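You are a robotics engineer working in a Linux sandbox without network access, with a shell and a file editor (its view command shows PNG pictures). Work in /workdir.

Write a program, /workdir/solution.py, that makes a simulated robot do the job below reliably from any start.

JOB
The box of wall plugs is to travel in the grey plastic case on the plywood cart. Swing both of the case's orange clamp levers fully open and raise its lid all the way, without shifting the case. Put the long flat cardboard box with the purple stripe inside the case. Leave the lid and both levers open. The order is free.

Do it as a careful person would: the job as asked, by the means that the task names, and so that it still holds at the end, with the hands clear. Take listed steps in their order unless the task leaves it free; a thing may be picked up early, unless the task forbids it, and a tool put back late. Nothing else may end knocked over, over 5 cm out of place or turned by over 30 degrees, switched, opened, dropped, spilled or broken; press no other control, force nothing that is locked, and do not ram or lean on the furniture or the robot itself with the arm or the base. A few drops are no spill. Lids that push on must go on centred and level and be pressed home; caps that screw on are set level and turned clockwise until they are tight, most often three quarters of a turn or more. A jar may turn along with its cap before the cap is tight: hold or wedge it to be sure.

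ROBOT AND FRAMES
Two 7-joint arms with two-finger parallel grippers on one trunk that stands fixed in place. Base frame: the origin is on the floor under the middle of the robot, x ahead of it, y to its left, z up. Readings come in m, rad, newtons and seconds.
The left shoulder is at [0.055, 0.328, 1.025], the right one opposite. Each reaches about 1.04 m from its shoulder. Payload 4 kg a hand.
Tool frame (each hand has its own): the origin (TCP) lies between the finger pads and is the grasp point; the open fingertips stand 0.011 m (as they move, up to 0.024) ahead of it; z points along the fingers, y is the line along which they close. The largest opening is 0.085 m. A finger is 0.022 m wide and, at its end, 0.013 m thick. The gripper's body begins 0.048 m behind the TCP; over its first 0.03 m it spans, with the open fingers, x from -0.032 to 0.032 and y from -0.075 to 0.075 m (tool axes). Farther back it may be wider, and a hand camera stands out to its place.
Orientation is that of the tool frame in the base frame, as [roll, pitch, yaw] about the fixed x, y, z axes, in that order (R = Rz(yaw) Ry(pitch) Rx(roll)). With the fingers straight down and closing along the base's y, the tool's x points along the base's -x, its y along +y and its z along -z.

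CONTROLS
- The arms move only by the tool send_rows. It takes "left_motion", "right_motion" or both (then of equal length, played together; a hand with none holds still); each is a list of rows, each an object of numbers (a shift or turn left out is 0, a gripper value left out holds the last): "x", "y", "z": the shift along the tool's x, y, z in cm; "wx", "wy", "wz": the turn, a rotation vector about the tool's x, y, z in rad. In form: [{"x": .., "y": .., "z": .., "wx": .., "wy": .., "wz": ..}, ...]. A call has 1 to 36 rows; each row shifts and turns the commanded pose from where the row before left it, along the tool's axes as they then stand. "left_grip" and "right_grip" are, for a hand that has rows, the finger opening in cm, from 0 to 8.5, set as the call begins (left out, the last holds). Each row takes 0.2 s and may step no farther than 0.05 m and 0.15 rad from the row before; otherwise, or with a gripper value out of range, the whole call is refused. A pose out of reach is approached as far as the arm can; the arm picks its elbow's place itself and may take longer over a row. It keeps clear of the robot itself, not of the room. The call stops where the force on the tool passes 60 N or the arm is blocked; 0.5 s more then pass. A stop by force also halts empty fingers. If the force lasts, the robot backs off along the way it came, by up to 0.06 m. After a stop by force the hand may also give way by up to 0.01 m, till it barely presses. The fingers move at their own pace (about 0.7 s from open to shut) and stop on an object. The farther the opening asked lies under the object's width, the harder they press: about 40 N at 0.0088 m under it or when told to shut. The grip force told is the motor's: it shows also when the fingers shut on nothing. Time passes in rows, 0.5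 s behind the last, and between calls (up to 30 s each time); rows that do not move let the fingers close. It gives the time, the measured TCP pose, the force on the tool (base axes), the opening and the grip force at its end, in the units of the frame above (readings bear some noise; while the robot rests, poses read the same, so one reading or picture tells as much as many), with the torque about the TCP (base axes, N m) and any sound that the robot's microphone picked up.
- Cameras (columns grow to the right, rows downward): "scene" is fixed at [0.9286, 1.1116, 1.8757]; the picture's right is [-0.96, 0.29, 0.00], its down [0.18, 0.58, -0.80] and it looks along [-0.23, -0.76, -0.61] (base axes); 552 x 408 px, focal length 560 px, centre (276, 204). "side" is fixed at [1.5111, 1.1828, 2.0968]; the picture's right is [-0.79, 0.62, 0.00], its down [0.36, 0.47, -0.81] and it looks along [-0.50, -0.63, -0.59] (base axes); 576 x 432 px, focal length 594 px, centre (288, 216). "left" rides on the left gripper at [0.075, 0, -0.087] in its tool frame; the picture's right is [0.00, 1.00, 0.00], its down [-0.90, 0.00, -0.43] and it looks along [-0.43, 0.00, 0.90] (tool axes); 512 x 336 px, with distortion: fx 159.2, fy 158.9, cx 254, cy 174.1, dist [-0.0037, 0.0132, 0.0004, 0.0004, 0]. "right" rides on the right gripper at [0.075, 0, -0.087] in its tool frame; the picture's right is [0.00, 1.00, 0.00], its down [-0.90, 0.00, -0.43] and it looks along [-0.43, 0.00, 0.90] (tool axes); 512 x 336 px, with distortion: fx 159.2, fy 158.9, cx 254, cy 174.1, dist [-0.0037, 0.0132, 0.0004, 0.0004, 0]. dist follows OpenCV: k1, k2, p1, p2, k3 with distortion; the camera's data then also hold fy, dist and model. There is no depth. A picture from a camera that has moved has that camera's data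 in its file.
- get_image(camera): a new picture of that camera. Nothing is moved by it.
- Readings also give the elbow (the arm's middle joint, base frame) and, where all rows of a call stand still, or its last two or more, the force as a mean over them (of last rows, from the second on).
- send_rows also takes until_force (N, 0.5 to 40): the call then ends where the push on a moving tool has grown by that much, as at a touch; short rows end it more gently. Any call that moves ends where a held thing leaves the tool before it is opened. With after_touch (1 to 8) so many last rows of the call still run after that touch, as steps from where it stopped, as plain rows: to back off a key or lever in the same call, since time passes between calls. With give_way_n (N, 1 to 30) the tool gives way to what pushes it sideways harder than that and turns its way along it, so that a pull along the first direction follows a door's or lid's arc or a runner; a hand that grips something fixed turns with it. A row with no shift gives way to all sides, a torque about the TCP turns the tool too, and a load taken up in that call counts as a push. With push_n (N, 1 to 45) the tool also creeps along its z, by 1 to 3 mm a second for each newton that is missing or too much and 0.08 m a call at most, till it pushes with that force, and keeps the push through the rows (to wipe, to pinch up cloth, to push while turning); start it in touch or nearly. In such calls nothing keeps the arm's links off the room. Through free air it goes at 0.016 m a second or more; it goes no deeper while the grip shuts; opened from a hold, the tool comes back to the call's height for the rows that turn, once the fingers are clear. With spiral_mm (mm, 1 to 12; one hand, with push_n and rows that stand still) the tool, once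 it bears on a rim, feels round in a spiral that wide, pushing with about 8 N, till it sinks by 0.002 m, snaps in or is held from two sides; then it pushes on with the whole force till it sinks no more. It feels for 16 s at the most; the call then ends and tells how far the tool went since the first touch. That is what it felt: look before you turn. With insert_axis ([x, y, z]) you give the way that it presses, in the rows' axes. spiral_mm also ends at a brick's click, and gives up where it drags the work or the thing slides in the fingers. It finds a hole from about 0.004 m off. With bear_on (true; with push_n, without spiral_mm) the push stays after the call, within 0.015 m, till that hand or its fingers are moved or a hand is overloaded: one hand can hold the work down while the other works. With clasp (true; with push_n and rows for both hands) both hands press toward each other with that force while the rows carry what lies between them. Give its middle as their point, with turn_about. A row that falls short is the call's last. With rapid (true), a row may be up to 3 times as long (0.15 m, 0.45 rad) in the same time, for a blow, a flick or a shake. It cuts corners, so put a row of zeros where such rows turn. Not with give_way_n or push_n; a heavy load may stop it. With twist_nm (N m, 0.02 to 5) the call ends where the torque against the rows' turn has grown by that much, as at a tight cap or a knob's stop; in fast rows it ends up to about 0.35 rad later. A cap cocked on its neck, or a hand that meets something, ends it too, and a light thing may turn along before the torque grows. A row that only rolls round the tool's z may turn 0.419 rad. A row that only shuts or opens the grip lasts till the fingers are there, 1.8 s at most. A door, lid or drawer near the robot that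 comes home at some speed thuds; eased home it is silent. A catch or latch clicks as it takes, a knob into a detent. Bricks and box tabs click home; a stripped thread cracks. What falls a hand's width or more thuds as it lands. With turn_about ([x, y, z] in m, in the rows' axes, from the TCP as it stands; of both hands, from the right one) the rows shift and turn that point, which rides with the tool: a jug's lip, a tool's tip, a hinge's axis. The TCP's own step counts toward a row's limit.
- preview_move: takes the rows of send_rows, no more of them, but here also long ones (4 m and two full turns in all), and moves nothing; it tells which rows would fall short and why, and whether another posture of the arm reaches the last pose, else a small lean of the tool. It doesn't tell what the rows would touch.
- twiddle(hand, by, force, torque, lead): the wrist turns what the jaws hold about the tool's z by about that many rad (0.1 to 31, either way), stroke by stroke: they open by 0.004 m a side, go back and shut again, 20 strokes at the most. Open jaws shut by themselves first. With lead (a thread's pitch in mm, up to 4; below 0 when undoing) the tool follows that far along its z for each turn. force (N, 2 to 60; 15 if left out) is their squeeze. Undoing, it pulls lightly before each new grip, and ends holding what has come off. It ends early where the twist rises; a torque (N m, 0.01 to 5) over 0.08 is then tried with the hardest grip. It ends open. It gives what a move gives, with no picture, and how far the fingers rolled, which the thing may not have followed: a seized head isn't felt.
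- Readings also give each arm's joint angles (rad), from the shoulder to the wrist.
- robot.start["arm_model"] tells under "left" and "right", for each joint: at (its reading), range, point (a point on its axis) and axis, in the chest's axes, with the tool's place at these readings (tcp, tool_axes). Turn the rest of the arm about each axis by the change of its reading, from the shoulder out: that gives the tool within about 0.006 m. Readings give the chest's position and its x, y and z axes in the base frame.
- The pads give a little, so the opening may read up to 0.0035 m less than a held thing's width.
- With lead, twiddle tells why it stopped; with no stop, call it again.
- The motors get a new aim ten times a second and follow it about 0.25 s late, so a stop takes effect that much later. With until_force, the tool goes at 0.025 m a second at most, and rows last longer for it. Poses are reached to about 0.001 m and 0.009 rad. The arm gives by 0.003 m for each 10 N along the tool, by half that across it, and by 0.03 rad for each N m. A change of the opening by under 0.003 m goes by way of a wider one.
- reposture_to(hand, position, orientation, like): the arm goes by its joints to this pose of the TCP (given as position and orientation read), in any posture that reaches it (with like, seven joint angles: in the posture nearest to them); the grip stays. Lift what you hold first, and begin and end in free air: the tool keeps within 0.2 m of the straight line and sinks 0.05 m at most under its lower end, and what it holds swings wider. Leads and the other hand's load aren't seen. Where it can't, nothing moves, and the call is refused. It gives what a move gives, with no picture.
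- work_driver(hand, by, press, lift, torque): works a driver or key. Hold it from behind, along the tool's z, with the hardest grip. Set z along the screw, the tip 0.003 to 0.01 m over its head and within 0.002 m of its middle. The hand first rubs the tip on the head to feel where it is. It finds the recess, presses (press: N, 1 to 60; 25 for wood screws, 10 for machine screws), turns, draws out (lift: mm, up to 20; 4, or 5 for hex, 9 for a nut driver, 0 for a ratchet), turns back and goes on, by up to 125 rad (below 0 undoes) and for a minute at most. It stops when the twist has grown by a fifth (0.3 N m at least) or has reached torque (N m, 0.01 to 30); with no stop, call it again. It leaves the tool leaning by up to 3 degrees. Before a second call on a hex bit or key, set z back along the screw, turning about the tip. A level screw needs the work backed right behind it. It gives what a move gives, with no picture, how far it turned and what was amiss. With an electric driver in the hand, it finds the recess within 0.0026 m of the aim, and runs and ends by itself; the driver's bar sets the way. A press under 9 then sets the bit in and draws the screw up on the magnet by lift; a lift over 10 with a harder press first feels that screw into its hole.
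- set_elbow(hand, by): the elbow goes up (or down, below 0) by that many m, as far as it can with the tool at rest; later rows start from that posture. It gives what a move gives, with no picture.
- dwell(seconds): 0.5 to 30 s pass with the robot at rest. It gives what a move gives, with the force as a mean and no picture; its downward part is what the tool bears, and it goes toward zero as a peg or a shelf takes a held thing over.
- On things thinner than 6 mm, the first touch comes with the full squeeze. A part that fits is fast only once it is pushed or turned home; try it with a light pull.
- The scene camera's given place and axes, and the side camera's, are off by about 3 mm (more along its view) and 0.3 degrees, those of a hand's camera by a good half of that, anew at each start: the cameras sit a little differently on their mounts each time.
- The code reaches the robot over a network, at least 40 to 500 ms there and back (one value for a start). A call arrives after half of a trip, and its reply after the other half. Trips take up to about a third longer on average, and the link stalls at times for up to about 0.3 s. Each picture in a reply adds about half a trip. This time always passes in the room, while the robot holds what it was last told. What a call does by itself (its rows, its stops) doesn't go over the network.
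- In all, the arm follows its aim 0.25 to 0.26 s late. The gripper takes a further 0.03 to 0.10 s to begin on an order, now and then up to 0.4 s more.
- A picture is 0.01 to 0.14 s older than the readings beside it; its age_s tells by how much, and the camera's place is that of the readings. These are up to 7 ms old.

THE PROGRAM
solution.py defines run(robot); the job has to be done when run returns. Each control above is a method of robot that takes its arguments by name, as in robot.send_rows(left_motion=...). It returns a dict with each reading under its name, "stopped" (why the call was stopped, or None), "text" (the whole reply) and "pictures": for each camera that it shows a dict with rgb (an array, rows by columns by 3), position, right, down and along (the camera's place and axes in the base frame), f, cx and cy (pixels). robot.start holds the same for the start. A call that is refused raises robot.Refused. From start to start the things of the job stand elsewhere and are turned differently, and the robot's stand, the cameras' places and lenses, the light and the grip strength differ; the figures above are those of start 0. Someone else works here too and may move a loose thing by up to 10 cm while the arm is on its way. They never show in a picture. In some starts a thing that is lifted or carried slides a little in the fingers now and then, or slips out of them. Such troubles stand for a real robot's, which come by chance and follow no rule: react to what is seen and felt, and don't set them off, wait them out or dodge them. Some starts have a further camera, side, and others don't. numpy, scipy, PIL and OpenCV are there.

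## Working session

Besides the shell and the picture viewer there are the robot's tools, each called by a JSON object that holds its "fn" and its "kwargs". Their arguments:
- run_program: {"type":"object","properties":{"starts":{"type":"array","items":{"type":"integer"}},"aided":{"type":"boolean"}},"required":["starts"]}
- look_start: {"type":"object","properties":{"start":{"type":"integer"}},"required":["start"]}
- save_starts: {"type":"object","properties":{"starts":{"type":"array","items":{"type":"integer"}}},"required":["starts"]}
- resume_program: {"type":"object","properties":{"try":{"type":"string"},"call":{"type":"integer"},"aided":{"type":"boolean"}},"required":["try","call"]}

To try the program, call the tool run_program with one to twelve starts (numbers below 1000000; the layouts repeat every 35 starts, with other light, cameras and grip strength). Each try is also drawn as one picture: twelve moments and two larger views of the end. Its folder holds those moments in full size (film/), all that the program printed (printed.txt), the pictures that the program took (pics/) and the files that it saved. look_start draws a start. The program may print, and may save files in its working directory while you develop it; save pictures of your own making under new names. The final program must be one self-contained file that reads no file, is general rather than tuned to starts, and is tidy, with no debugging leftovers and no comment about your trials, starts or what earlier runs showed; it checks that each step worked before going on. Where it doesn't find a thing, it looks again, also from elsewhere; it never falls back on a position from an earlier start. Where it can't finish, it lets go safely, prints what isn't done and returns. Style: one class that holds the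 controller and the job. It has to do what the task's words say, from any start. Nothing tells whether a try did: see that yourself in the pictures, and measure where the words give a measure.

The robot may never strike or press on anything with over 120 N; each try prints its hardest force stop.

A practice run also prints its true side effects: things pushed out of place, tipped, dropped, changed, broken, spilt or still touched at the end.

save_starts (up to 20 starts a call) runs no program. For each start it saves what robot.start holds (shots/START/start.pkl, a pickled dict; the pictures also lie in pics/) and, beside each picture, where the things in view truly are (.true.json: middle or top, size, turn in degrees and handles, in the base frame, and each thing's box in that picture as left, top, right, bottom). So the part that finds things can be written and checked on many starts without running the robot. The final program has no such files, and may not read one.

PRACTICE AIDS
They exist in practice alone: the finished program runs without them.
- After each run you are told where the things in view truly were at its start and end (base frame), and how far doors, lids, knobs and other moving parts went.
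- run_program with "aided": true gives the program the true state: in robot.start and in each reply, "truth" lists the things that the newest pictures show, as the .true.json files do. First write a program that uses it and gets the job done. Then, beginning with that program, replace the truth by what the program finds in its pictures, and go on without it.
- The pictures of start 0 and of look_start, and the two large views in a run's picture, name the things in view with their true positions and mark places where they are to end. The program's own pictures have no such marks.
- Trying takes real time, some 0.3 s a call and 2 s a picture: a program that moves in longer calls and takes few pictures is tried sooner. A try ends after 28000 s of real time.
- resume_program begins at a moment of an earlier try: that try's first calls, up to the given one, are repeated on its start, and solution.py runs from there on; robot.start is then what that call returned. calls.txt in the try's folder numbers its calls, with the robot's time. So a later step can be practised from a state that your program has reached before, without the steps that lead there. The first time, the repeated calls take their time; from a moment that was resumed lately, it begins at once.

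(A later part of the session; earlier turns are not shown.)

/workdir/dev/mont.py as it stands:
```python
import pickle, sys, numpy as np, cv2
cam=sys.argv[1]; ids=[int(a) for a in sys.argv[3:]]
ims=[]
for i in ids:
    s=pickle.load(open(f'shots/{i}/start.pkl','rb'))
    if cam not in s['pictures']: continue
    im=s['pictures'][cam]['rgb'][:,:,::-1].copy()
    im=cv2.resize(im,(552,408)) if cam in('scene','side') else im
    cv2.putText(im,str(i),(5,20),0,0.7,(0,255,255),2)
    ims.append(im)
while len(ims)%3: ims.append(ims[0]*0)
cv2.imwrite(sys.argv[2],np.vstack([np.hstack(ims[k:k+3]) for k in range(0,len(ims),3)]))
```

View /workdir/view/z.png

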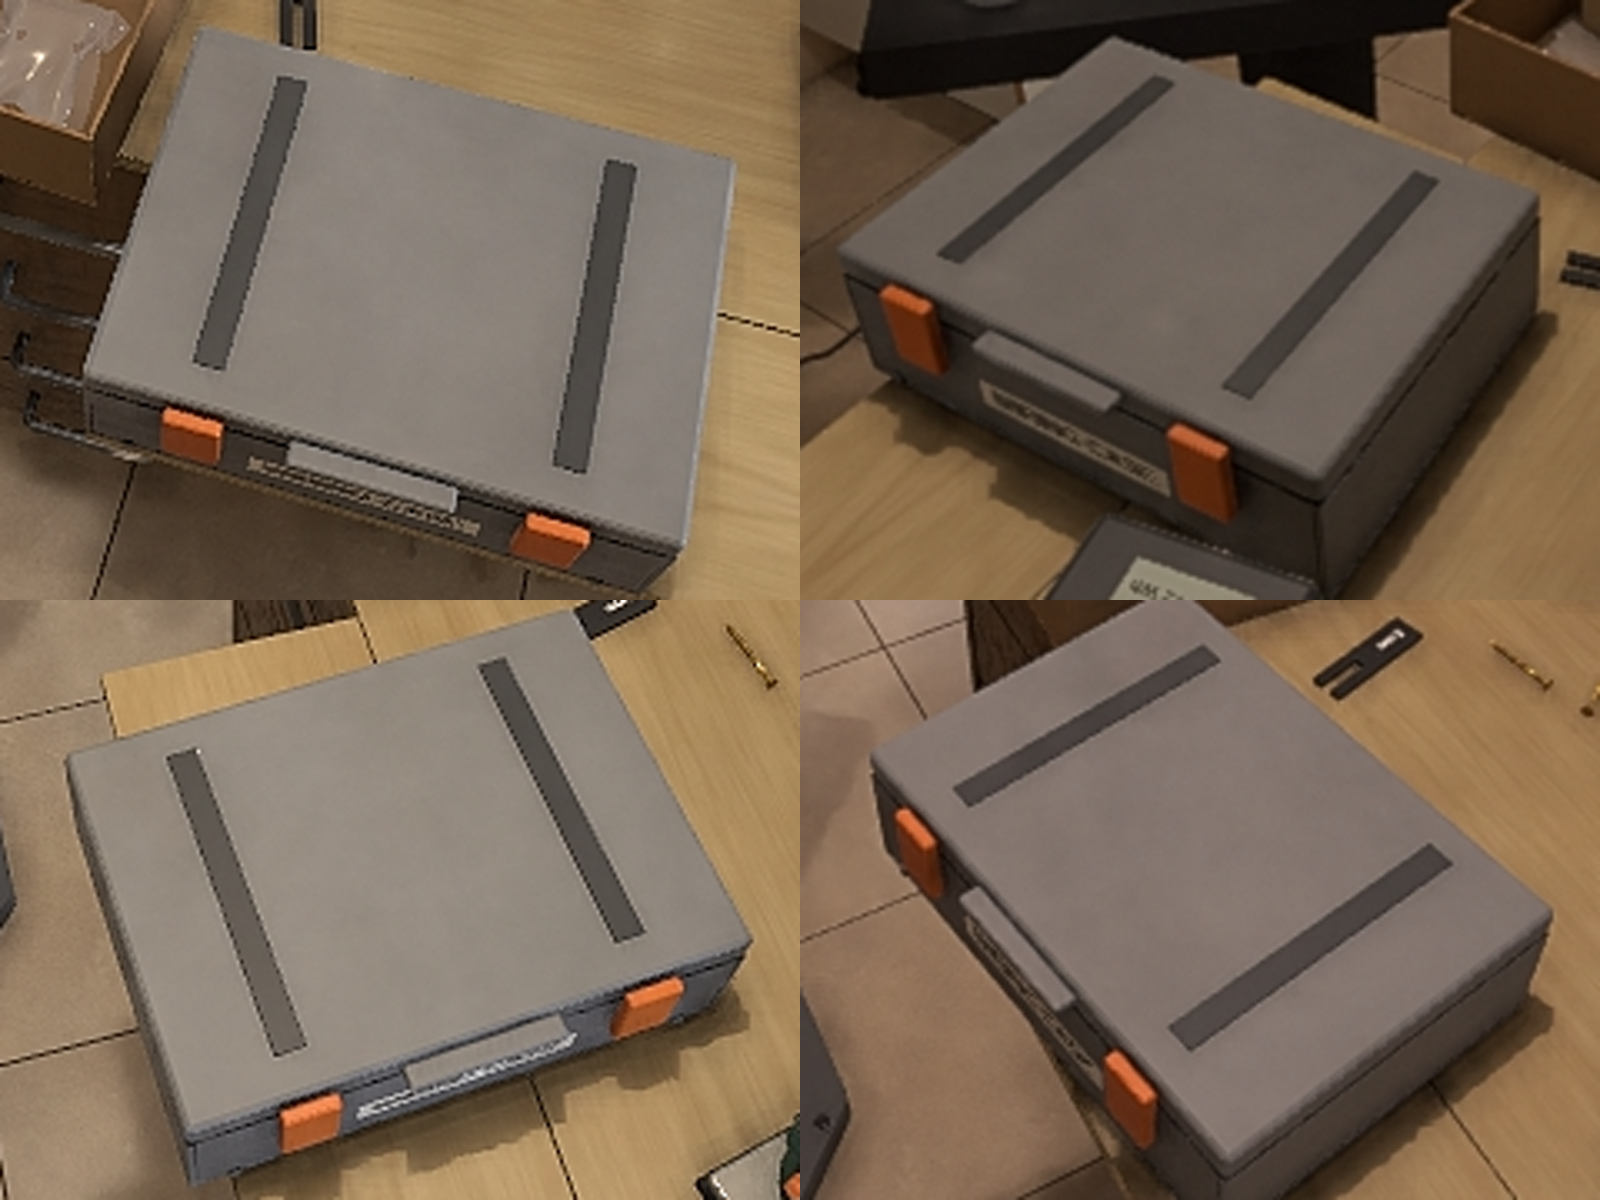

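```bash
cd /workdir; python3 dev/mont.py scene view/m1.png 18 19 20 21 22 23 24 25 26; python3 dev/mont.py scene view/m2.png 27 28 29 30 31 32 33 34; python3 dev/mont.py side view/m3.png 1 2 3 4 5 6 7 8 9;  python3 - <<'E'
import json,glob
for i in [0,1,2,3,5,8]:
    T={}
    for f in glob.glob(f'/workdir/shots/{i}/pics/*.true.json'):
        for t in json.load(open(f))['things']: T[t['name']]=t
    print(i)
    for k,t in T.items():
        if i in (1,) or 'wiring' in k: print('  ',{a:b for a,b in t.items() if a!='box'})
E
```

```text
0
   {'name': 'wiring case first catch', 'centre': [0.773, 0.098, 0.959], 'handles': [[0.772, 0.099, 0.979]], 'moves': 'turns', 'axis': [-0.69, -0.72, 0.0], 'pivot': [0.773, 0.098, 0.935], 'now': 0.0, 'shut_open': [0.0, 80.0]}
   {'name': 'wiring case second catch', 'centre': [0.623, -0.057, 0.959], 'handles': [[0.622, -0.057, 0.979]], 'moves': 'turns', 'axis': [-0.69, -0.72, 0.0], 'pivot': [0.623, -0.057, 0.935], 'now': 0.0, 'shut_open': [0.0, 80.0]}
   {'name': 'wiring case lid', 'centre': [0.796, -0.075, 0.978], 'handles': [[0.696, 0.022, 0.981]], 'moves': 'turns', 'axis': [0.69, 0.72, 0.0], 'pivot': [0.893, -0.168, 0.977], 'now': -0.0, 'shut_open': [0.0, 105.0]}
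1
   {'name': 'wiring case first catch', 'centre': [0.508, -0.14, 0.959], 'handles': [[0.507, -0.141, 0.979]], 'moves': 'turns', 'axis': [0.82, -0.57, 0.0], 'pivot': [0.508, -0.14, 0.935], 'now': 0.0, 'shut_open': [0.0, 80.0]}
   {'name': 'wiring case second catch', 'centre': [0.685, -0.263, 0.959], 'handles': [[0.685, -0.264, 0.979]], 'moves': 'turns', 'axis': [0.82, -0.57, 0.0], 'pivot': [0.685, -0.263, 0.935], 'now': 0.0, 'shut_open': [0.0, 80.0]}
   {'name': 'wiring case lid', 'centre': [0.675, -0.089, 0.978], 'handles': [[0.595, -0.203, 0.981]], 'moves': 'turns', 'axis': [-0.82, 0.57, 0.0], 'pivot': [0.751, 0.021, 0.977], 'now': -0.0, 'shut_open': [0.0, 105.0]}
   {'name': 'wall plug box', 'centre': [0.86, 0.407, 1.026], 'size': [0.175, 0.05, 0.042], 'yaw': 175.0, 'tilt': 0, 'foot_top_z': [1.005, 1.047]}
   {'name': 'cover cap bag', 'centre': [0.524, 0.38, 0.974], 'corners': [[0.66, 0.403, 0.99], [0.567, 0.514, 0.983], [0.383, 0.357, 0.976], [0.48, 0.249, 0.991]], 'top_z': 0.994}
   {'name': 'hinge pack', 'centre': [0.511, 0.373, 0.921], 'size': [0.27, 0.13, 0.075], 'yaw': -139.0, 'tilt': 0, 'foot_top_z': [0.884, 0.959]}
   {'name': 'fittings carton', 'centre': [0.555, 0.322, 0.929], 'size': [0.33, 0.29, 0.098], 'yaw': -139.0, 'tilt': 0, 'foot_top_z': [0.88, 0.978]}
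   {'name': 'lid', 'centre': [0.659, 0.317, 1.08], 'size': [0.122, 0.122, 0.01], 'yaw': -135.0, 'tilt': 0, 'foot_top_z': [1.075, 1.085]}
   {'name': 'shelf pin bag', 'centre': [0.543, 0.224, 0.901], 'corners': [[0.617, 0.221, 0.885], [0.55, 0.296, 0.911], [0.467, 0.222, 0.914], [0.538, 0.148, 0.911]], 'top_z': 0.915}
   {'name': 'hand wipe tub', 'centre': [0.659, 0.317, 0.982], 'size': [0.114, 0.114, 0.197], 'yaw': -135.0, 'tilt': 0, 'foot_top_z': [0.884, 1.081]}
   {'name': 'wiring case', 'centre': [0.675, -0.088, 0.922], 'size': [0.36, 0.26, 0.085], 'yaw': -35.0, 'tilt': 0, 'foot_top_z': [0.88, 0.965]}
   {'name': 'spirit level', 'centre': [0.576, 0.654, 0.914], 'size': [0.68, 0.028, 0.068], 'yaw': -132.0, 'tilt': 0, 'foot_top_z': [0.88, 0.948]}
2
   {'name': 'wiring case first catch', 'centre': [0.783, -0.239, 0.959], 'handles': [[0.784, -0.239, 0.979]], 'moves': 'turns', 'axis': [0.66, 0.75, 0.0], 'pivot': [0.783, -0.239, 0.935], 'now': 0.0, 'shut_open': [0.0, 80.0]}
   {'name': 'wiring case second catch', 'centre': [0.926, -0.076, 0.959], 'handles': [[0.927, -0.077, 0.979]], 'moves': 'turns', 'axis': [0.66, 0.75, 0.0], 'pivot': [0.926, -0.076, 0.935], 'now': 0.0, 'shut_open': [0.0, 80.0]}
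   {'name': 'wiring case lid', 'centre': [0.752, -0.067, 0.978], 'handles': [[0.856, -0.159, 0.981]], 'moves': 'turns', 'axis': [-0.66, -0.75, 0.0], 'pivot': [0.651, 0.021, 0.977], 'now': -0.0, 'shut_open': [0.0, 105.0]}
3
   {'name': 'wiring case first catch', 'centre': [0.526, -0.13, 0.959], 'handles': [[0.525, -0.131, 0.979]], 'moves': 'turns', 'axis': [0.71, -0.71, 0.0], 'pivot': [0.526, -0.13, 0.935], 'now': 0.0, 'shut_open': [0.0, 80.0]}
   {'name': 'wiring case second catch', 'centre': [0.679, -0.283, 0.959], 'handles': [[0.678, -0.284, 0.979]], 'moves': 'turns', 'axis': [0.71, -0.71, 0.0], 'pivot': [0.679, -0.283, 0.935], 'now': 0.0, 'shut_open': [0.0, 80.0]}
   {'name': 'wiring case lid', 'centre': [0.699, -0.109, 0.978], 'handles': [[0.601, -0.208, 0.981]], 'moves': 'turns', 'axis': [-0.71, 0.71, 0.0], 'pivot': [0.794, -0.015, 0.977], 'now': -0.0, 'shut_open': [0.0, 105.0]}
5
   {'name': 'wiring case first catch', 'centre': [0.9, -0.149, 0.959], 'handles': [[0.901, -0.148, 0.979]], 'moves': 'turns', 'axis': [-0.68, 0.74, 0.0], 'pivot': [0.9, -0.149, 0.935], 'now': 0.0, 'shut_open': [0.0, 80.0]}
   {'name': 'wiring case second catch', 'centre': [0.754, 0.01, 0.959], 'handles': [[0.755, 0.011, 0.979]], 'moves': 'turns', 'axis': [-0.68, 0.74, 0.0], 'pivot': [0.754, 0.01, 0.935], 'now': 0.0, 'shut_open': [0.0, 80.0]}
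   {'name': 'wiring case lid', 'centre': [0.726, -0.162, 0.978], 'handles': [[0.829, -0.068, 0.981]], 'moves': 'turns', 'axis': [0.68, -0.74, 0.0], 'pivot': [0.628, -0.253, 0.977], 'now': -0.0, 'shut_open': [0.0, 105.0]}
8
   {'name': 'wiring case first catch', 'centre': [0.796, -0.307, 0.959], 'handles': [[0.797, -0.308, 0.979]], 'moves': 'turns', 'axis': [0.66, 0.75, 0.0], 'pivot': [0.796, -0.307, 0.935], 'now': 0.0, 'shut_open': [0.0, 80.0]}
   {'name': 'wiring case second catch', 'centre': [0.939, -0.145, 0.959], 'handles': [[0.94, -0.146, 0.979]], 'moves': 'turns', 'axis': [0.66, 0.75, 0.0], 'pivot': [0.939, -0.145, 0.935], 'now': 0.0, 'shut_open': [0.0, 80.0]}
   {'name': 'wiring case lid', 'centre': [0.765, -0.136, 0.978], 'handles': [[0.869, -0.228, 0.981]], 'moves': 'turns', 'axis': [-0.66, -0.75, 0.0], 'pivot': [0.665, -0.047, 0.977], 'now': -0.0, 'shut_open': [0.0, 105.0]}
```

View /workdir/view/m1.png

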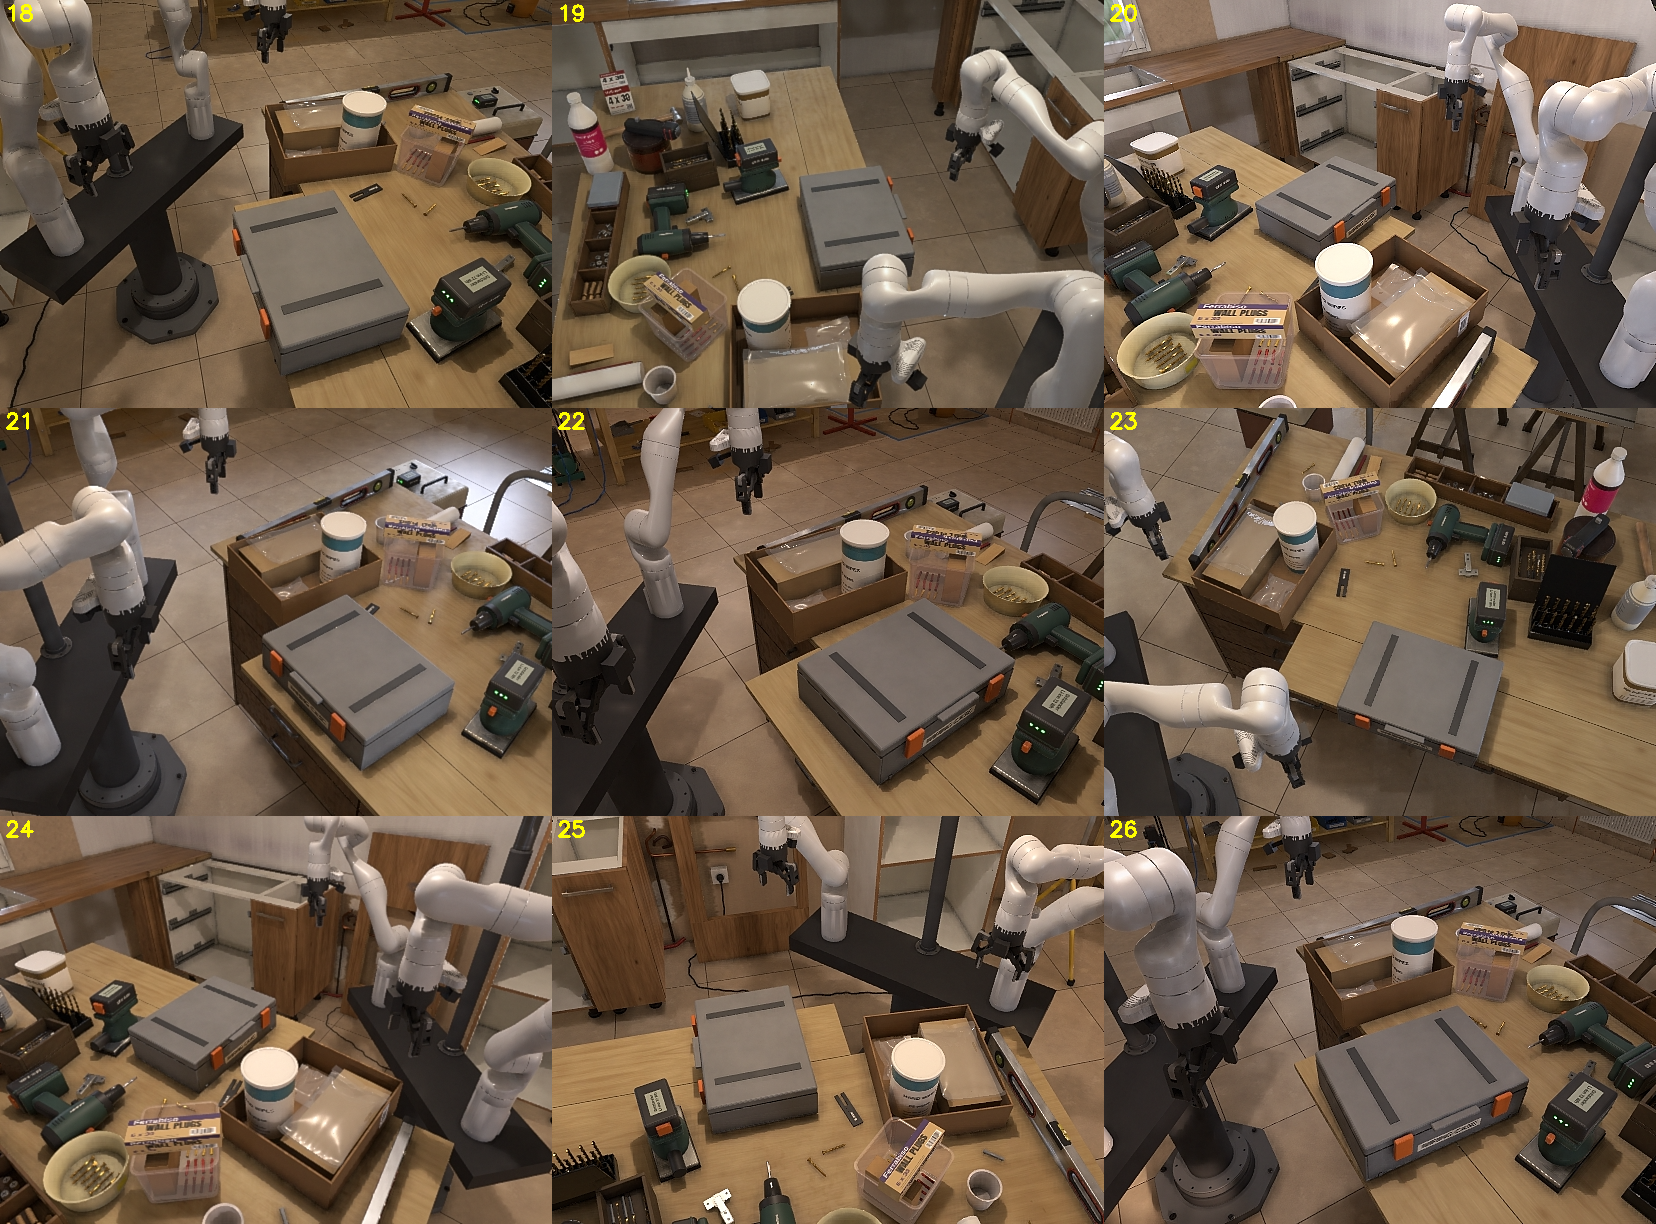

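View /workdir/view/m2.png

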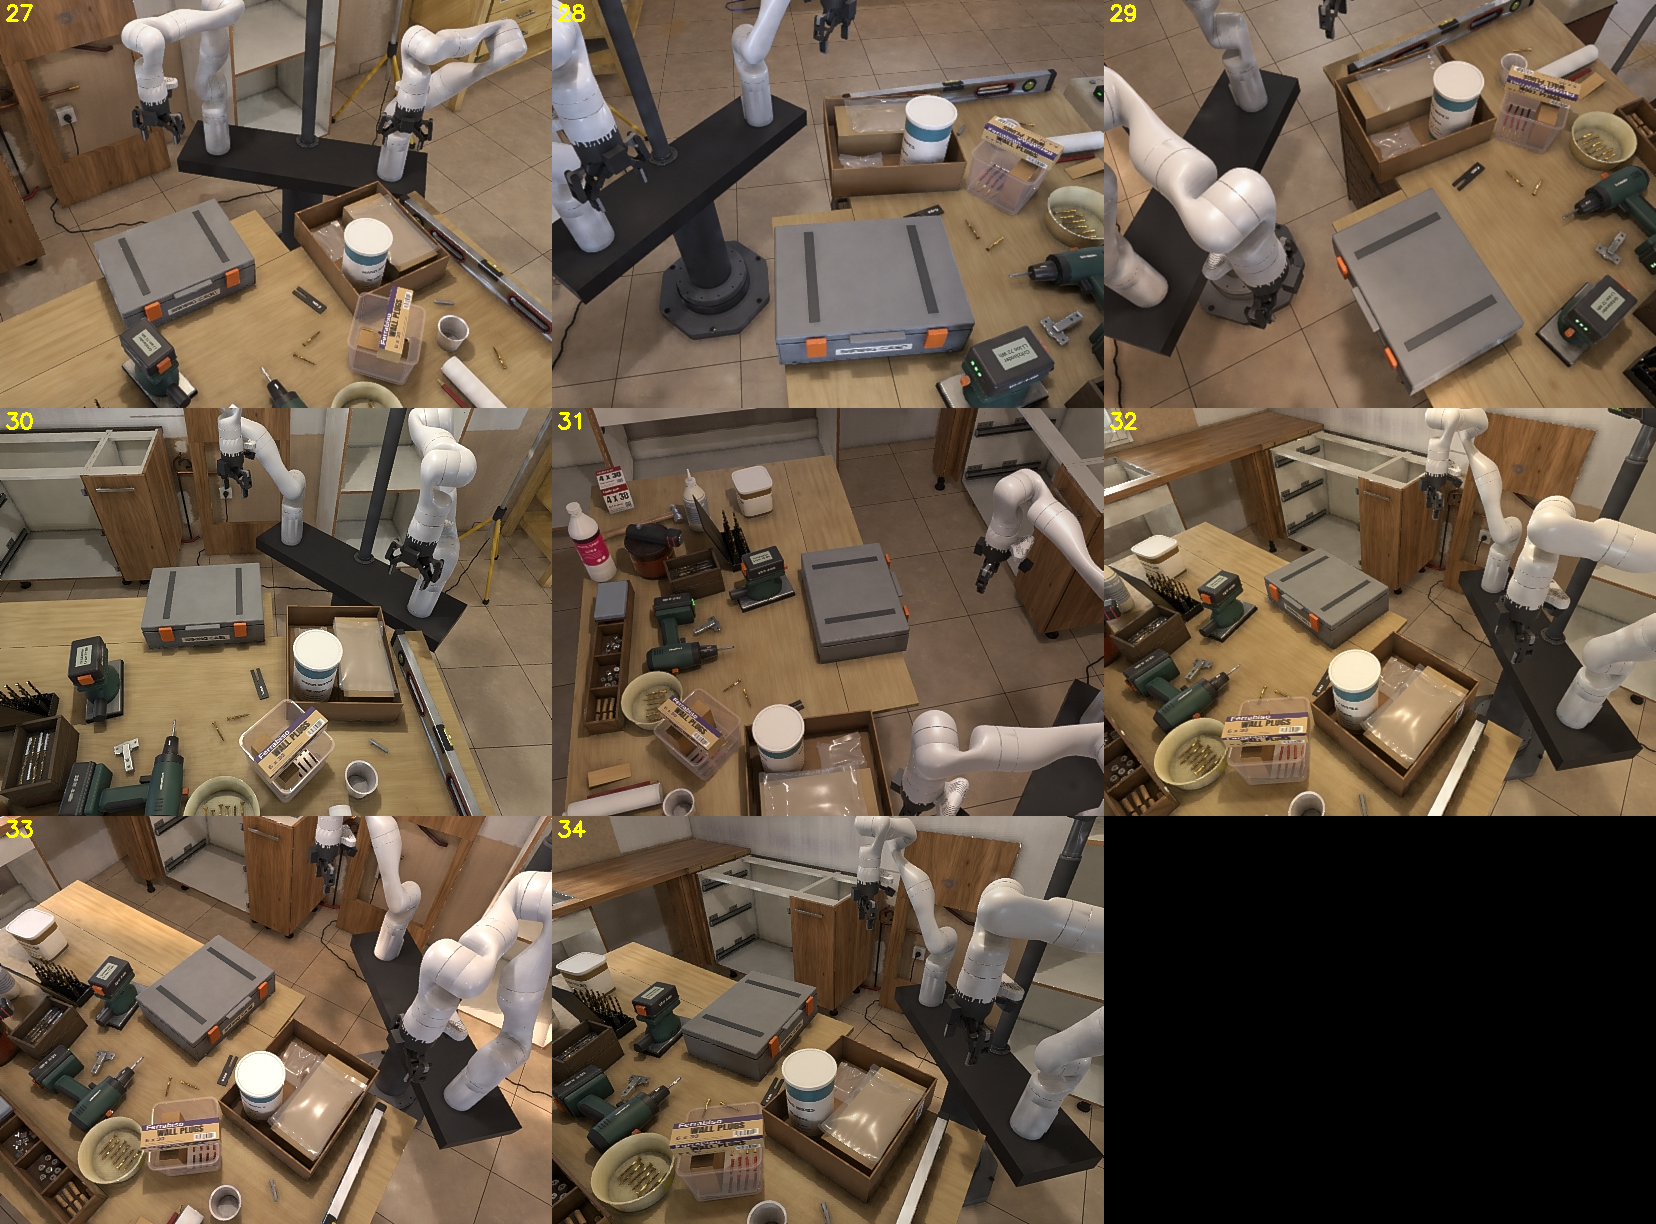

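```bash
cd /workdir; cat > dev/base.py <<'E'
import numpy as np, pickle, time
from scipy.spatial.transform import Rotation as Rot

def unit(v):
    v=np.asarray(v,float); return v/np.linalg.norm(v)
def frame(z,y):
    z=unit(z); y=np.asarray(y,float); y=unit(y-z*(y@z)); return np.column_stack([np.cross(y,z),y,z])
UP=np.array([0,0,1.])
class B:
    def __init__(s,robot):
        s.r=robot; s.last=robot.start; s.n=0; s.truth={}; s.note(robot.start); s.log=[]
    def note(s,res):
        s.last=res
        tr=res.get('truth')
        if tr:
            if isinstance(tr,dict): tr=tr.get('things',tr)
            for t in tr: s.truth[t['name']]=t
        return res
    def pose(s,h):
        return np.array(s.last[h+'_position']),Rot.from_euler('xyz',s.last[h+'_orientation']).as_matrix()
    def rows(s,p,R,way,step=0.04,ang=0.13):
        rows=[]
        for p1,R1 in way:
            rv=Rot.from_matrix(R.T@R1).as_rotvec()
            n=max(1,int(np.ceil(max(np.linalg.norm(p1-p)/step,np.linalg.norm(rv)/ang))))
            d=(p1-p)/n; dR=Rot.from_rotvec(rv/n).as_matrix()
            for i in range(n):
                l=R.T@d*100
                rows.append(dict(x=l[0],y=l[1],z=l[2],wx=rv[0]/n,wy=rv[1]/n,wz=rv[2]/n)); R=R@dR
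            p=p1
        return [{k:float(v) for k,v in r.items()} for r in rows]
    def go(s,h,way,grip=None,step=0.04,ang=0.13,**kw):
        p,R=s.pose(h); rows=s.rows(p,R,way,step,ang)
        for i in range(0,len(rows),36):
            a={h+'_motion':rows[i:i+36]}
            if grip is not None: a[h+'_grip']=grip
            res=s.note(s.r.send_rows(**a,**kw))
            if res['stopped']: break
        p,R=s.pose(h)
        print('go',h,'t',res['t'],'err',np.round((p-way[-1][0])*1000,1),'%.3f'%Rot.from_matrix(R.T@way[-1][1]).magnitude(),'F',res[h+'_force'],'gap',res[h+'_finger_gap'],res['stopped'], res.get('sound',''))
        return res
    def rep(s,h,p,R,like=None):
        kw={} if like is None else dict(like=[float(a) for a in like])
        res=s.note(s.r.reposture_to(hand=h,position=[float(a) for a in p],orientation=[float(a) for a in Rot.from_matrix(R).as_euler('xyz')],**kw))
        print('rep',h,res['t'],res[h+'_position'],res[h+'_joint angles'],res['stopped'])
        return res
    def pic(s,cam,name=None):
        res=s.note(s.r.get_image(camera=cam))
        if name: pickle.dump(res,open(name+'.pkl','wb'))
        return res['pictures'][cam]
    def case(s):
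        l=s.truth['wiring case lid']; a=s.truth['wiring case first catch']; b=s.truth['wiring case second catch']
        v=unit(np.array(b['pivot'])-a['pivot']); u=np.array([v[1],-v[0],0.])
        m=(np.array(b['pivot'])+a['pivot'])/2
        if u@(m-l['pivot'])<0: u=-u
        v=np.cross(UP,u)
        c=(m-0.137*u+np.array(l['pivot'])+0.134*u)/2; c[2]=0
        s.c,s.u,s.v=c,u,v
        s.Rc=np.column_stack([u,v,UP])
    def W(s,*p): return s.c+s.Rc@np.array(p,float)
    def L(s,p): return s.Rc.T@(np.asarray(p)-s.c)
E
cat > dev/e1.py <<'E'
def run(robot):
    b=B(robot); print(type(robot.start.get('truth')), [a for a in dir(robot) if not a.startswith('_')])
    b.case(); print(b.c,b.u,b.v)
    h='right'
    def look(cam,tgt,up,name):
        # tool pose such that camera at cam looks at tgt
        al=unit(np.array(tgt)-cam); 
        rt=unit(np.cross(al,up)); dn=np.cross(al,rt)
        Cw=np.column_stack([rt,dn,al]); Ct=np.column_stack([[0,1,0],unit([-0.903,0,-0.43]),unit([-0.43,0,0.903])])
        R=Cw@Ct.T; p=cam-R@np.array([0.075,0,-0.087])
        return p,R
    res=b.go(h,[(np.array([0.45,-0.33,1.15]),b.pose(h)[1])],grip=8.5)
    print(res['text']); print(res.keys(), res['pictures'].keys())
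    # fingers down, camera on the outer side
    for k,(uu,vv,zz,tilt) in enumerate([(0.15,0.108,1.06,0),(0.15,0.108,1.02,0),(0.17,0.108,1.0,45),(0.19,0.108,0.97,80),(0.19,0.0,0.97,80),(0.17,0.0,1.02,45),(0.15,0.0,1.03,0),(0.0,0.0,1.2,0)]):
        t=np.radians(tilt)
        R=frame(-UP*np.cos(t)-b.u*np.sin(t),-b.v)
        if k==0: print('toolx',R[:,0],b.u)
        if R[:,0]@(b.u*np.cos(t)-UP*np.sin(t))<0: R=frame(R[:,2],-R[:,1])
        if tilt>0: pass
        R=frame(R[:,2],R[:,1])
        print(k, R[:,0])
        if tilt in (45,80): continue
        b.go(h,[(b.W(uu,vv,zz),R)])
        b.pic(h,f'e1_{k}')
    print(b.last['text'])
E
cat dev/base.py dev/e1.py > solution.py
```

```text
(no output)
```

{"fn": "run_program", "kwargs": {"starts": [3], "aided": true}}

```text
start 3: the program crashed; ended at 3 s after 3 calls; force stops 0; side effects: case elec lid was not taken as far as it goes; picture: runs/003_start3/film.png
truly, at the start (base frame, m): wiring case first catch middle [0.526, -0.13, 0.959], turned to 0.0 degrees (shut 0.0, open 80.0); wiring case second catch middle [0.679, -0.283, 0.959], turned to 0.0 degrees (shut 0.0, open 80.0); wiring case lid middle [0.699, -0.109, 0.978], turned to -0.0 degrees (shut 0.0, open 105.0); wall plug box middle [0.896, 0.372, 1.026], turned 175.0 degrees; cover cap bag middle [0.559, 0.345, 0.974]; hinge pack middle [0.546, 0.338, 0.921], turned -139.0 degrees; fittings carton middle [0.59, 0.286, 0.929], turned -139.0 degrees; lid middle [0.694, 0.281, 1.08], turned -135.0 degrees; shelf pin bag middle [0.578, 0.189, 0.901]; hand wipe tub middle [0.694, 0.281, 0.982], turned -135.0 degrees; spirit level middle [0.612, 0.619, 0.914], turned -132.0 degrees
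truly, at the end (base frame, m): wiring case first catch middle [0.526, -0.13, 0.959], turned to 0.0 degrees (shut 0.0, open 80.0); wiring case second catch middle [0.679, -0.283, 0.959], turned to 0.0 degrees (shut 0.0, open 80.0); wiring case lid middle [0.699, -0.109, 0.978], turned to -0.0 degrees (shut 0.0, open 105.0); wall plug box middle [0.896, 0.372, 1.026], turned 175.0 degrees; cover cap bag middle [0.559, 0.345, 0.974]; hinge pack middle [0.546, 0.338, 0.921], turned -139.0 degrees; wiring case middle [0.7, -0.109, 0.922], turned -45.0 degrees; fittings carton middle [0.59, 0.286, 0.929], turned -139.0 degrees; lid middle [0.694, 0.281, 1.08], turned -135.0 degrees; shelf pin bag middle [0.578, 0.189, 0.901]; hand wipe tub middle [0.694, 0.281, 0.982], turned -135.0 degrees; spirit level middle [0.612, 0.619, 0.914], turned -132.0 degrees; sander switch middle [1.038, -0.212, 0.985], slid to 0.0 (shut 0.0, open 0.014)
truly, parts that move: wiring case first catch turns from 0 (shut) to 80 (open) degrees: 0 at the start, 0 to 0 on the way, 0 at the end; wiring case second catch turns from 0 (shut) to 80 (open) degrees: 0 at the start, 0 to 0 on the way, 0 at the end; wiring case lid turns from 0 (shut) to 105 (open) degrees: -0 at the start, -0 to -0 on the way, -0 at the end; sander switch slides from 0 (shut) to 14 (open) mm: 0 at the start, 0 to 0 on the way, 0 at the end
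<class 'list'> ['Refused', 'start']
[ 0.69931066 -0.10968934  0.        ] [-0.70710678 -0.70710678  0.        ] [ 0.70710678 -0.70710678  0.        ]
go right t 1.0 err [ 0.3 -1.   0.9] 0.006 F [0.6, 0.3, 0.0] gap 0.085 None 
t: 1.0
left_position: [0.3739, 0.3353, 1.1293]
left_orientation: [-3.141, 0.002, 3.141]
left_force: [-0.3, 0.1, 0.4]
left_torque: [-0.01, 0.0, 0.02]
left_finger_gap: 0.0854
left_grasp_force: 0.1
left_joint angles: [-1.911, -0.38, -1.333, 1.569, -0.372, 1.658, -2.581]
left_elbow: [0.104, 0.1731, 1.4095]
right_position: [0.4503, -0.331, 1.1509]
right_orientation: [3.14, -0.005, -3.142]
right_force: [0.6, 0.3, 0.0]
right_torque: [0.0, 0.0, 0.01]
right_finger_gap: 0.085
right_grasp_force: 0.0
right_joint angles: [2.238, -0.674, 1.344, 1.34, 0.691, 1.894, 2.443]
right_elbow: [0.2255, -0.5237, 1.3578]
right joints allow a turn about the tool's z of: [6.109, -0.698]
chest position: [0.0, -0.0, 1.0247]
chest axes: [[1.0, 0.0, 0.0], [0.0, 1.0, 0.0], [0.0, 0.0, 1.0]]
dict_keys(['stopped', 'text', 't', 'left_position', 'left_orientation', 'left_force', 'left_torque', 'left_finger_gap', 'left_grasp_force', 'left_joint angles', 'left_elbow', 'right_position', 'right_orientation', 'right_force', 'right_torque', 'right_finger_gap', 'right_grasp_force', 'right_joint angles', 'right_elbow', "right joints allow a turn about the tool's z of", 'chest position', 'chest axes', 'truth', 'pictures']) dict_keys([])
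toolx [-0.70710678 -0.70710678 -0.        ] [-0.70710678 -0.70710678  0.        ]
0 [-0.70710678 -0.70710678 -0.        ]
go right t 3.1 err [-58.4  -7.3  21.3] 0.206 F [-0.4, -0.4, -0.3] gap 0.085 None 
1 [-0.70710678 -0.70710678 -0.        ]
Traceback (most recent call last):
  File "solution.py", line 85, in run
    b.go(h,[(b.W(uu,vv,zz),R)])
    ~~~~^^^^^^^^^^^^^^^^^^^^^^^
  File "solution.py", line 33, in go
    p,R=s.pose(h); rows=s.rows(p,R,way,step,ang)
        ~~~~~~^^^
  File "solution.py", line 20, in pose
    return np.array(s.last[h+'_position']),Rot.from_euler('xyz',s.last[h+'_orientation']).as_matrix()
                    ~~~~~~^^^^^^^^^^^^^^^
KeyError: 'right_position'
```

```bash
cd /workdir; ls -R runs/003_start3 | head -40; cat runs/003_start3/calls.txt | cut -c1-400; python3 - <<'E'
import pickle
for i in range(35):
    s=pickle.load(open(f'shots/{i}/start.pkl','rb'))
    print(i,s['left_joint angles'],s['right_joint angles'])
E
```

```text
runs/003_start3:
calls.txt
e1_0.pkl
film
film.png
pics
printed.txt
solution.py

runs/003_start3/film:
00_0s.png
01_0s.png
02_0s.png
03_0s.png
04_0s.png
05_0s.png
06_3s.png
07_3s.png
08_3s.png
09_3s.png
10_3s.png
11_3s.png

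runs/003_start3/pics:
000_left.json
000_left.png
000_right.json
000_right.png
000_scene.json
000_scene.png
000_side.json
000_side.png
003_right.json
003_right.png
1 1.0 s send_rows
2 3.1 s send_rows
3 3.3 s get_image
0 [-1.869, -0.281, -1.428, 1.567, -0.279, 1.614, -2.707] [1.391, 0.365, 1.937, 1.621, -0.34, 1.651, -2.601]
1 [1.972, -0.66, 1.105, 1.62, 0.599, 1.81, 2.332] [0.682, 0.436, 1.162, 1.258, -0.401, 1.689, -2.749]
2 [-1.913, -0.38, -1.335, 1.569, -0.372, 1.658, -2.581] [2.007, -0.698, 1.075, 1.618, 0.628, 1.841, 2.283]
3 [-1.913, -0.38, -1.335, 1.569, -0.372, 1.658, -2.581] [2.007, -0.698, 1.075, 1.618, 0.628, 1.841, 2.283]
4 [1.852, -0.517, 1.204, 1.621, 0.485, 1.705, 2.515] [2.007, -0.698, 1.075, 1.618, 0.628, 1.841, 2.283]
5 [-1.913, -0.38, -1.335, 1.569, -0.372, 1.658, -2.581] [2.007, -0.698, 1.075, 1.618, 0.628, 1.841, 2.283]
6 [1.897, -0.572, 1.168, 1.62, 0.531, 1.742, 2.445] [0.682, 0.436, 1.162, 1.258, -0.401, 1.689, -2.749]
7 [-1.908, -0.37, -1.344, 1.569, -0.361, 1.655, -2.594] [0.682, 0.436, 1.162, 1.258, -0.401, 1.689, -2.749]
8 [-1.913, -0.38, -1.335, 1.569, -0.372, 1.658, -2.581] [2.007, -0.698, 1.075, 1.618, 0.628, 1.841, 2.283]
9 [1.881, -0.553, 1.18, 1.62, 0.515, 1.73, 2.468] [2.007, -0.698, 1.075, 1.618, 0.628, 1.841, 2.283]
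10 [-1.911, -0.377, -1.337, 1.567, -0.37, 1.658, -2.583] [1.391, 0.365, 1.937, 1.621, -0.34, 1.651, -2.601]
11 [-1.911, -0.377, -1.337, 1.567, -0.37, 1.658, -2.583] [1.391, 0.365, 1.937, 1.621, -0.34, 1.651, -2.601]
12 [1.972, -0.66, 1.105, 1.62, 0.599, 1.81, 2.332] [0.682, 0.436, 1.162, 1.258, -0.401, 1.689, -2.749]
13 [-1.913, -0.38, -1.335, 1.569, -0.372, 1.658, -2.581] [2.007, -0.698, 1.075, 1.618, 0.628, 1.841, 2.283]
14 [-1.913, -0.38, -1.335, 1.569, -0.372, 1.658, -2.581] [2.007, -0.698, 1.075, 1.618, 0.628, 1.841, 2.283]
15 [-1.869, -0.286, -1.422, 1.567, -0.283, 1.614, -2.702] [1.963, -0.649, 1.112, 1.62, 0.592, 1.801, 2.346]
16 [1.852, -0.517, 1.204, 1.621, 0.485, 1.705, 2.515] [2.007, -0.698, 1.075, 1.618, 0.628, 1.841, 2.283]
17 [-1.913, -0.38, -1.335, 1.569, -0.372, 1.658, -2.581] [2.007, -0.698, 1.075, 1.618, 0.628, 1.841, 2.283]
18 [-1.857, -0.25, -1.461, 1.567, -0.25, 1.6, -2.749] [-1.88, -0.302, -1.41, 1.567, -0.298, 1.621, -2.681]
19 [-1.908, -0.37, -1.344, 1.569, -0.361, 1.655, -2.594] [0.682, 0.436, 1.162, 1.258, -0.401, 1.689, -2.749]
20 [-1.913, -0.38, -1.335, 1.569, -0.372, 1.658, -2.581] [2.007, -0.698, 1.075, 1.618, 0.628, 1.841, 2.283]
21 [-1.899, -0.353, -1.36, 1.567, -0.346, 1.646, -2.616] [1.963, -0.649, 1.112, 1.62, 0.592, 1.801, 2.346]
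22 [1.852, -0.517, 1.204, 1.621, 0.485, 1.705, 2.515] [2.007, -0.698, 1.075, 1.618, 0.628, 1.841, 2.283]
23 [-1.908, -0.37, -1.344, 1.569, -0.361, 1.655, -2.594] [0.682, 0.436, 1.162, 1.258, -0.401, 1.689, -2.749]
24 [1.881, -0.553, 1.18, 1.62, 0.515, 1.73, 2.468] [2.007, -0.698, 1.075, 1.618, 0.628, 1.841, 2.283]
25 [1.941, -0.623, 1.131, 1.62, 0.571, 1.782, 2.379] [2.007, -0.698, 1.075, 1.618, 0.628, 1.841, 2.283]
26 [1.972, -0.66, 1.105, 1.62, 0.599, 1.81, 2.332] [0.682, 0.436, 1.162, 1.258, -0.401, 1.689, -2.749]
27 [1.972, -0.66, 1.105, 1.62, 0.599, 1.81, 2.332] [0.682, 0.436, 1.162, 1.258, -0.401, 1.689, -2.749]
28 [1.941, -0.623, 1.131, 1.62, 0.571, 1.782, 2.379] [2.007, -0.698, 1.075, 1.618, 0.628, 1.841, 2.283]
29 [-1.908, -0.37, -1.344, 1.569, -0.361, 1.655, -2.594] [0.682, 0.436, 1.162, 1.258, -0.401, 1.689, -2.749]
30 [-1.913, -0.38, -1.335, 1.569, -0.372, 1.658, -2.581] [2.007, -0.698, 1.075, 1.618, 0.628, 1.841, 2.283]
31 [-1.908, -0.37, -1.344, 1.569, -0.361, 1.655, -2.594] [0.682, 0.436, 1.162, 1.258, -0.401, 1.689, -2.749]
32 [1.852, -0.517, 1.204, 1.621, 0.485, 1.705, 2.515] [2.007, -0.698, 1.075, 1.618, 0.628, 1.841, 2.283]
33 [-1.913, -0.38, -1.335, 1.569, -0.372, 1.658, -2.581] [2.007, -0.698, 1.075, 1.618, 0.628, 1.841, 2.283]
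34 [1.852, -0.517, 1.204, 1.621, 0.485, 1.705, 2.515] [2.007, -0.698, 1.075, 1.618, 0.628, 1.841, 2.283]
```

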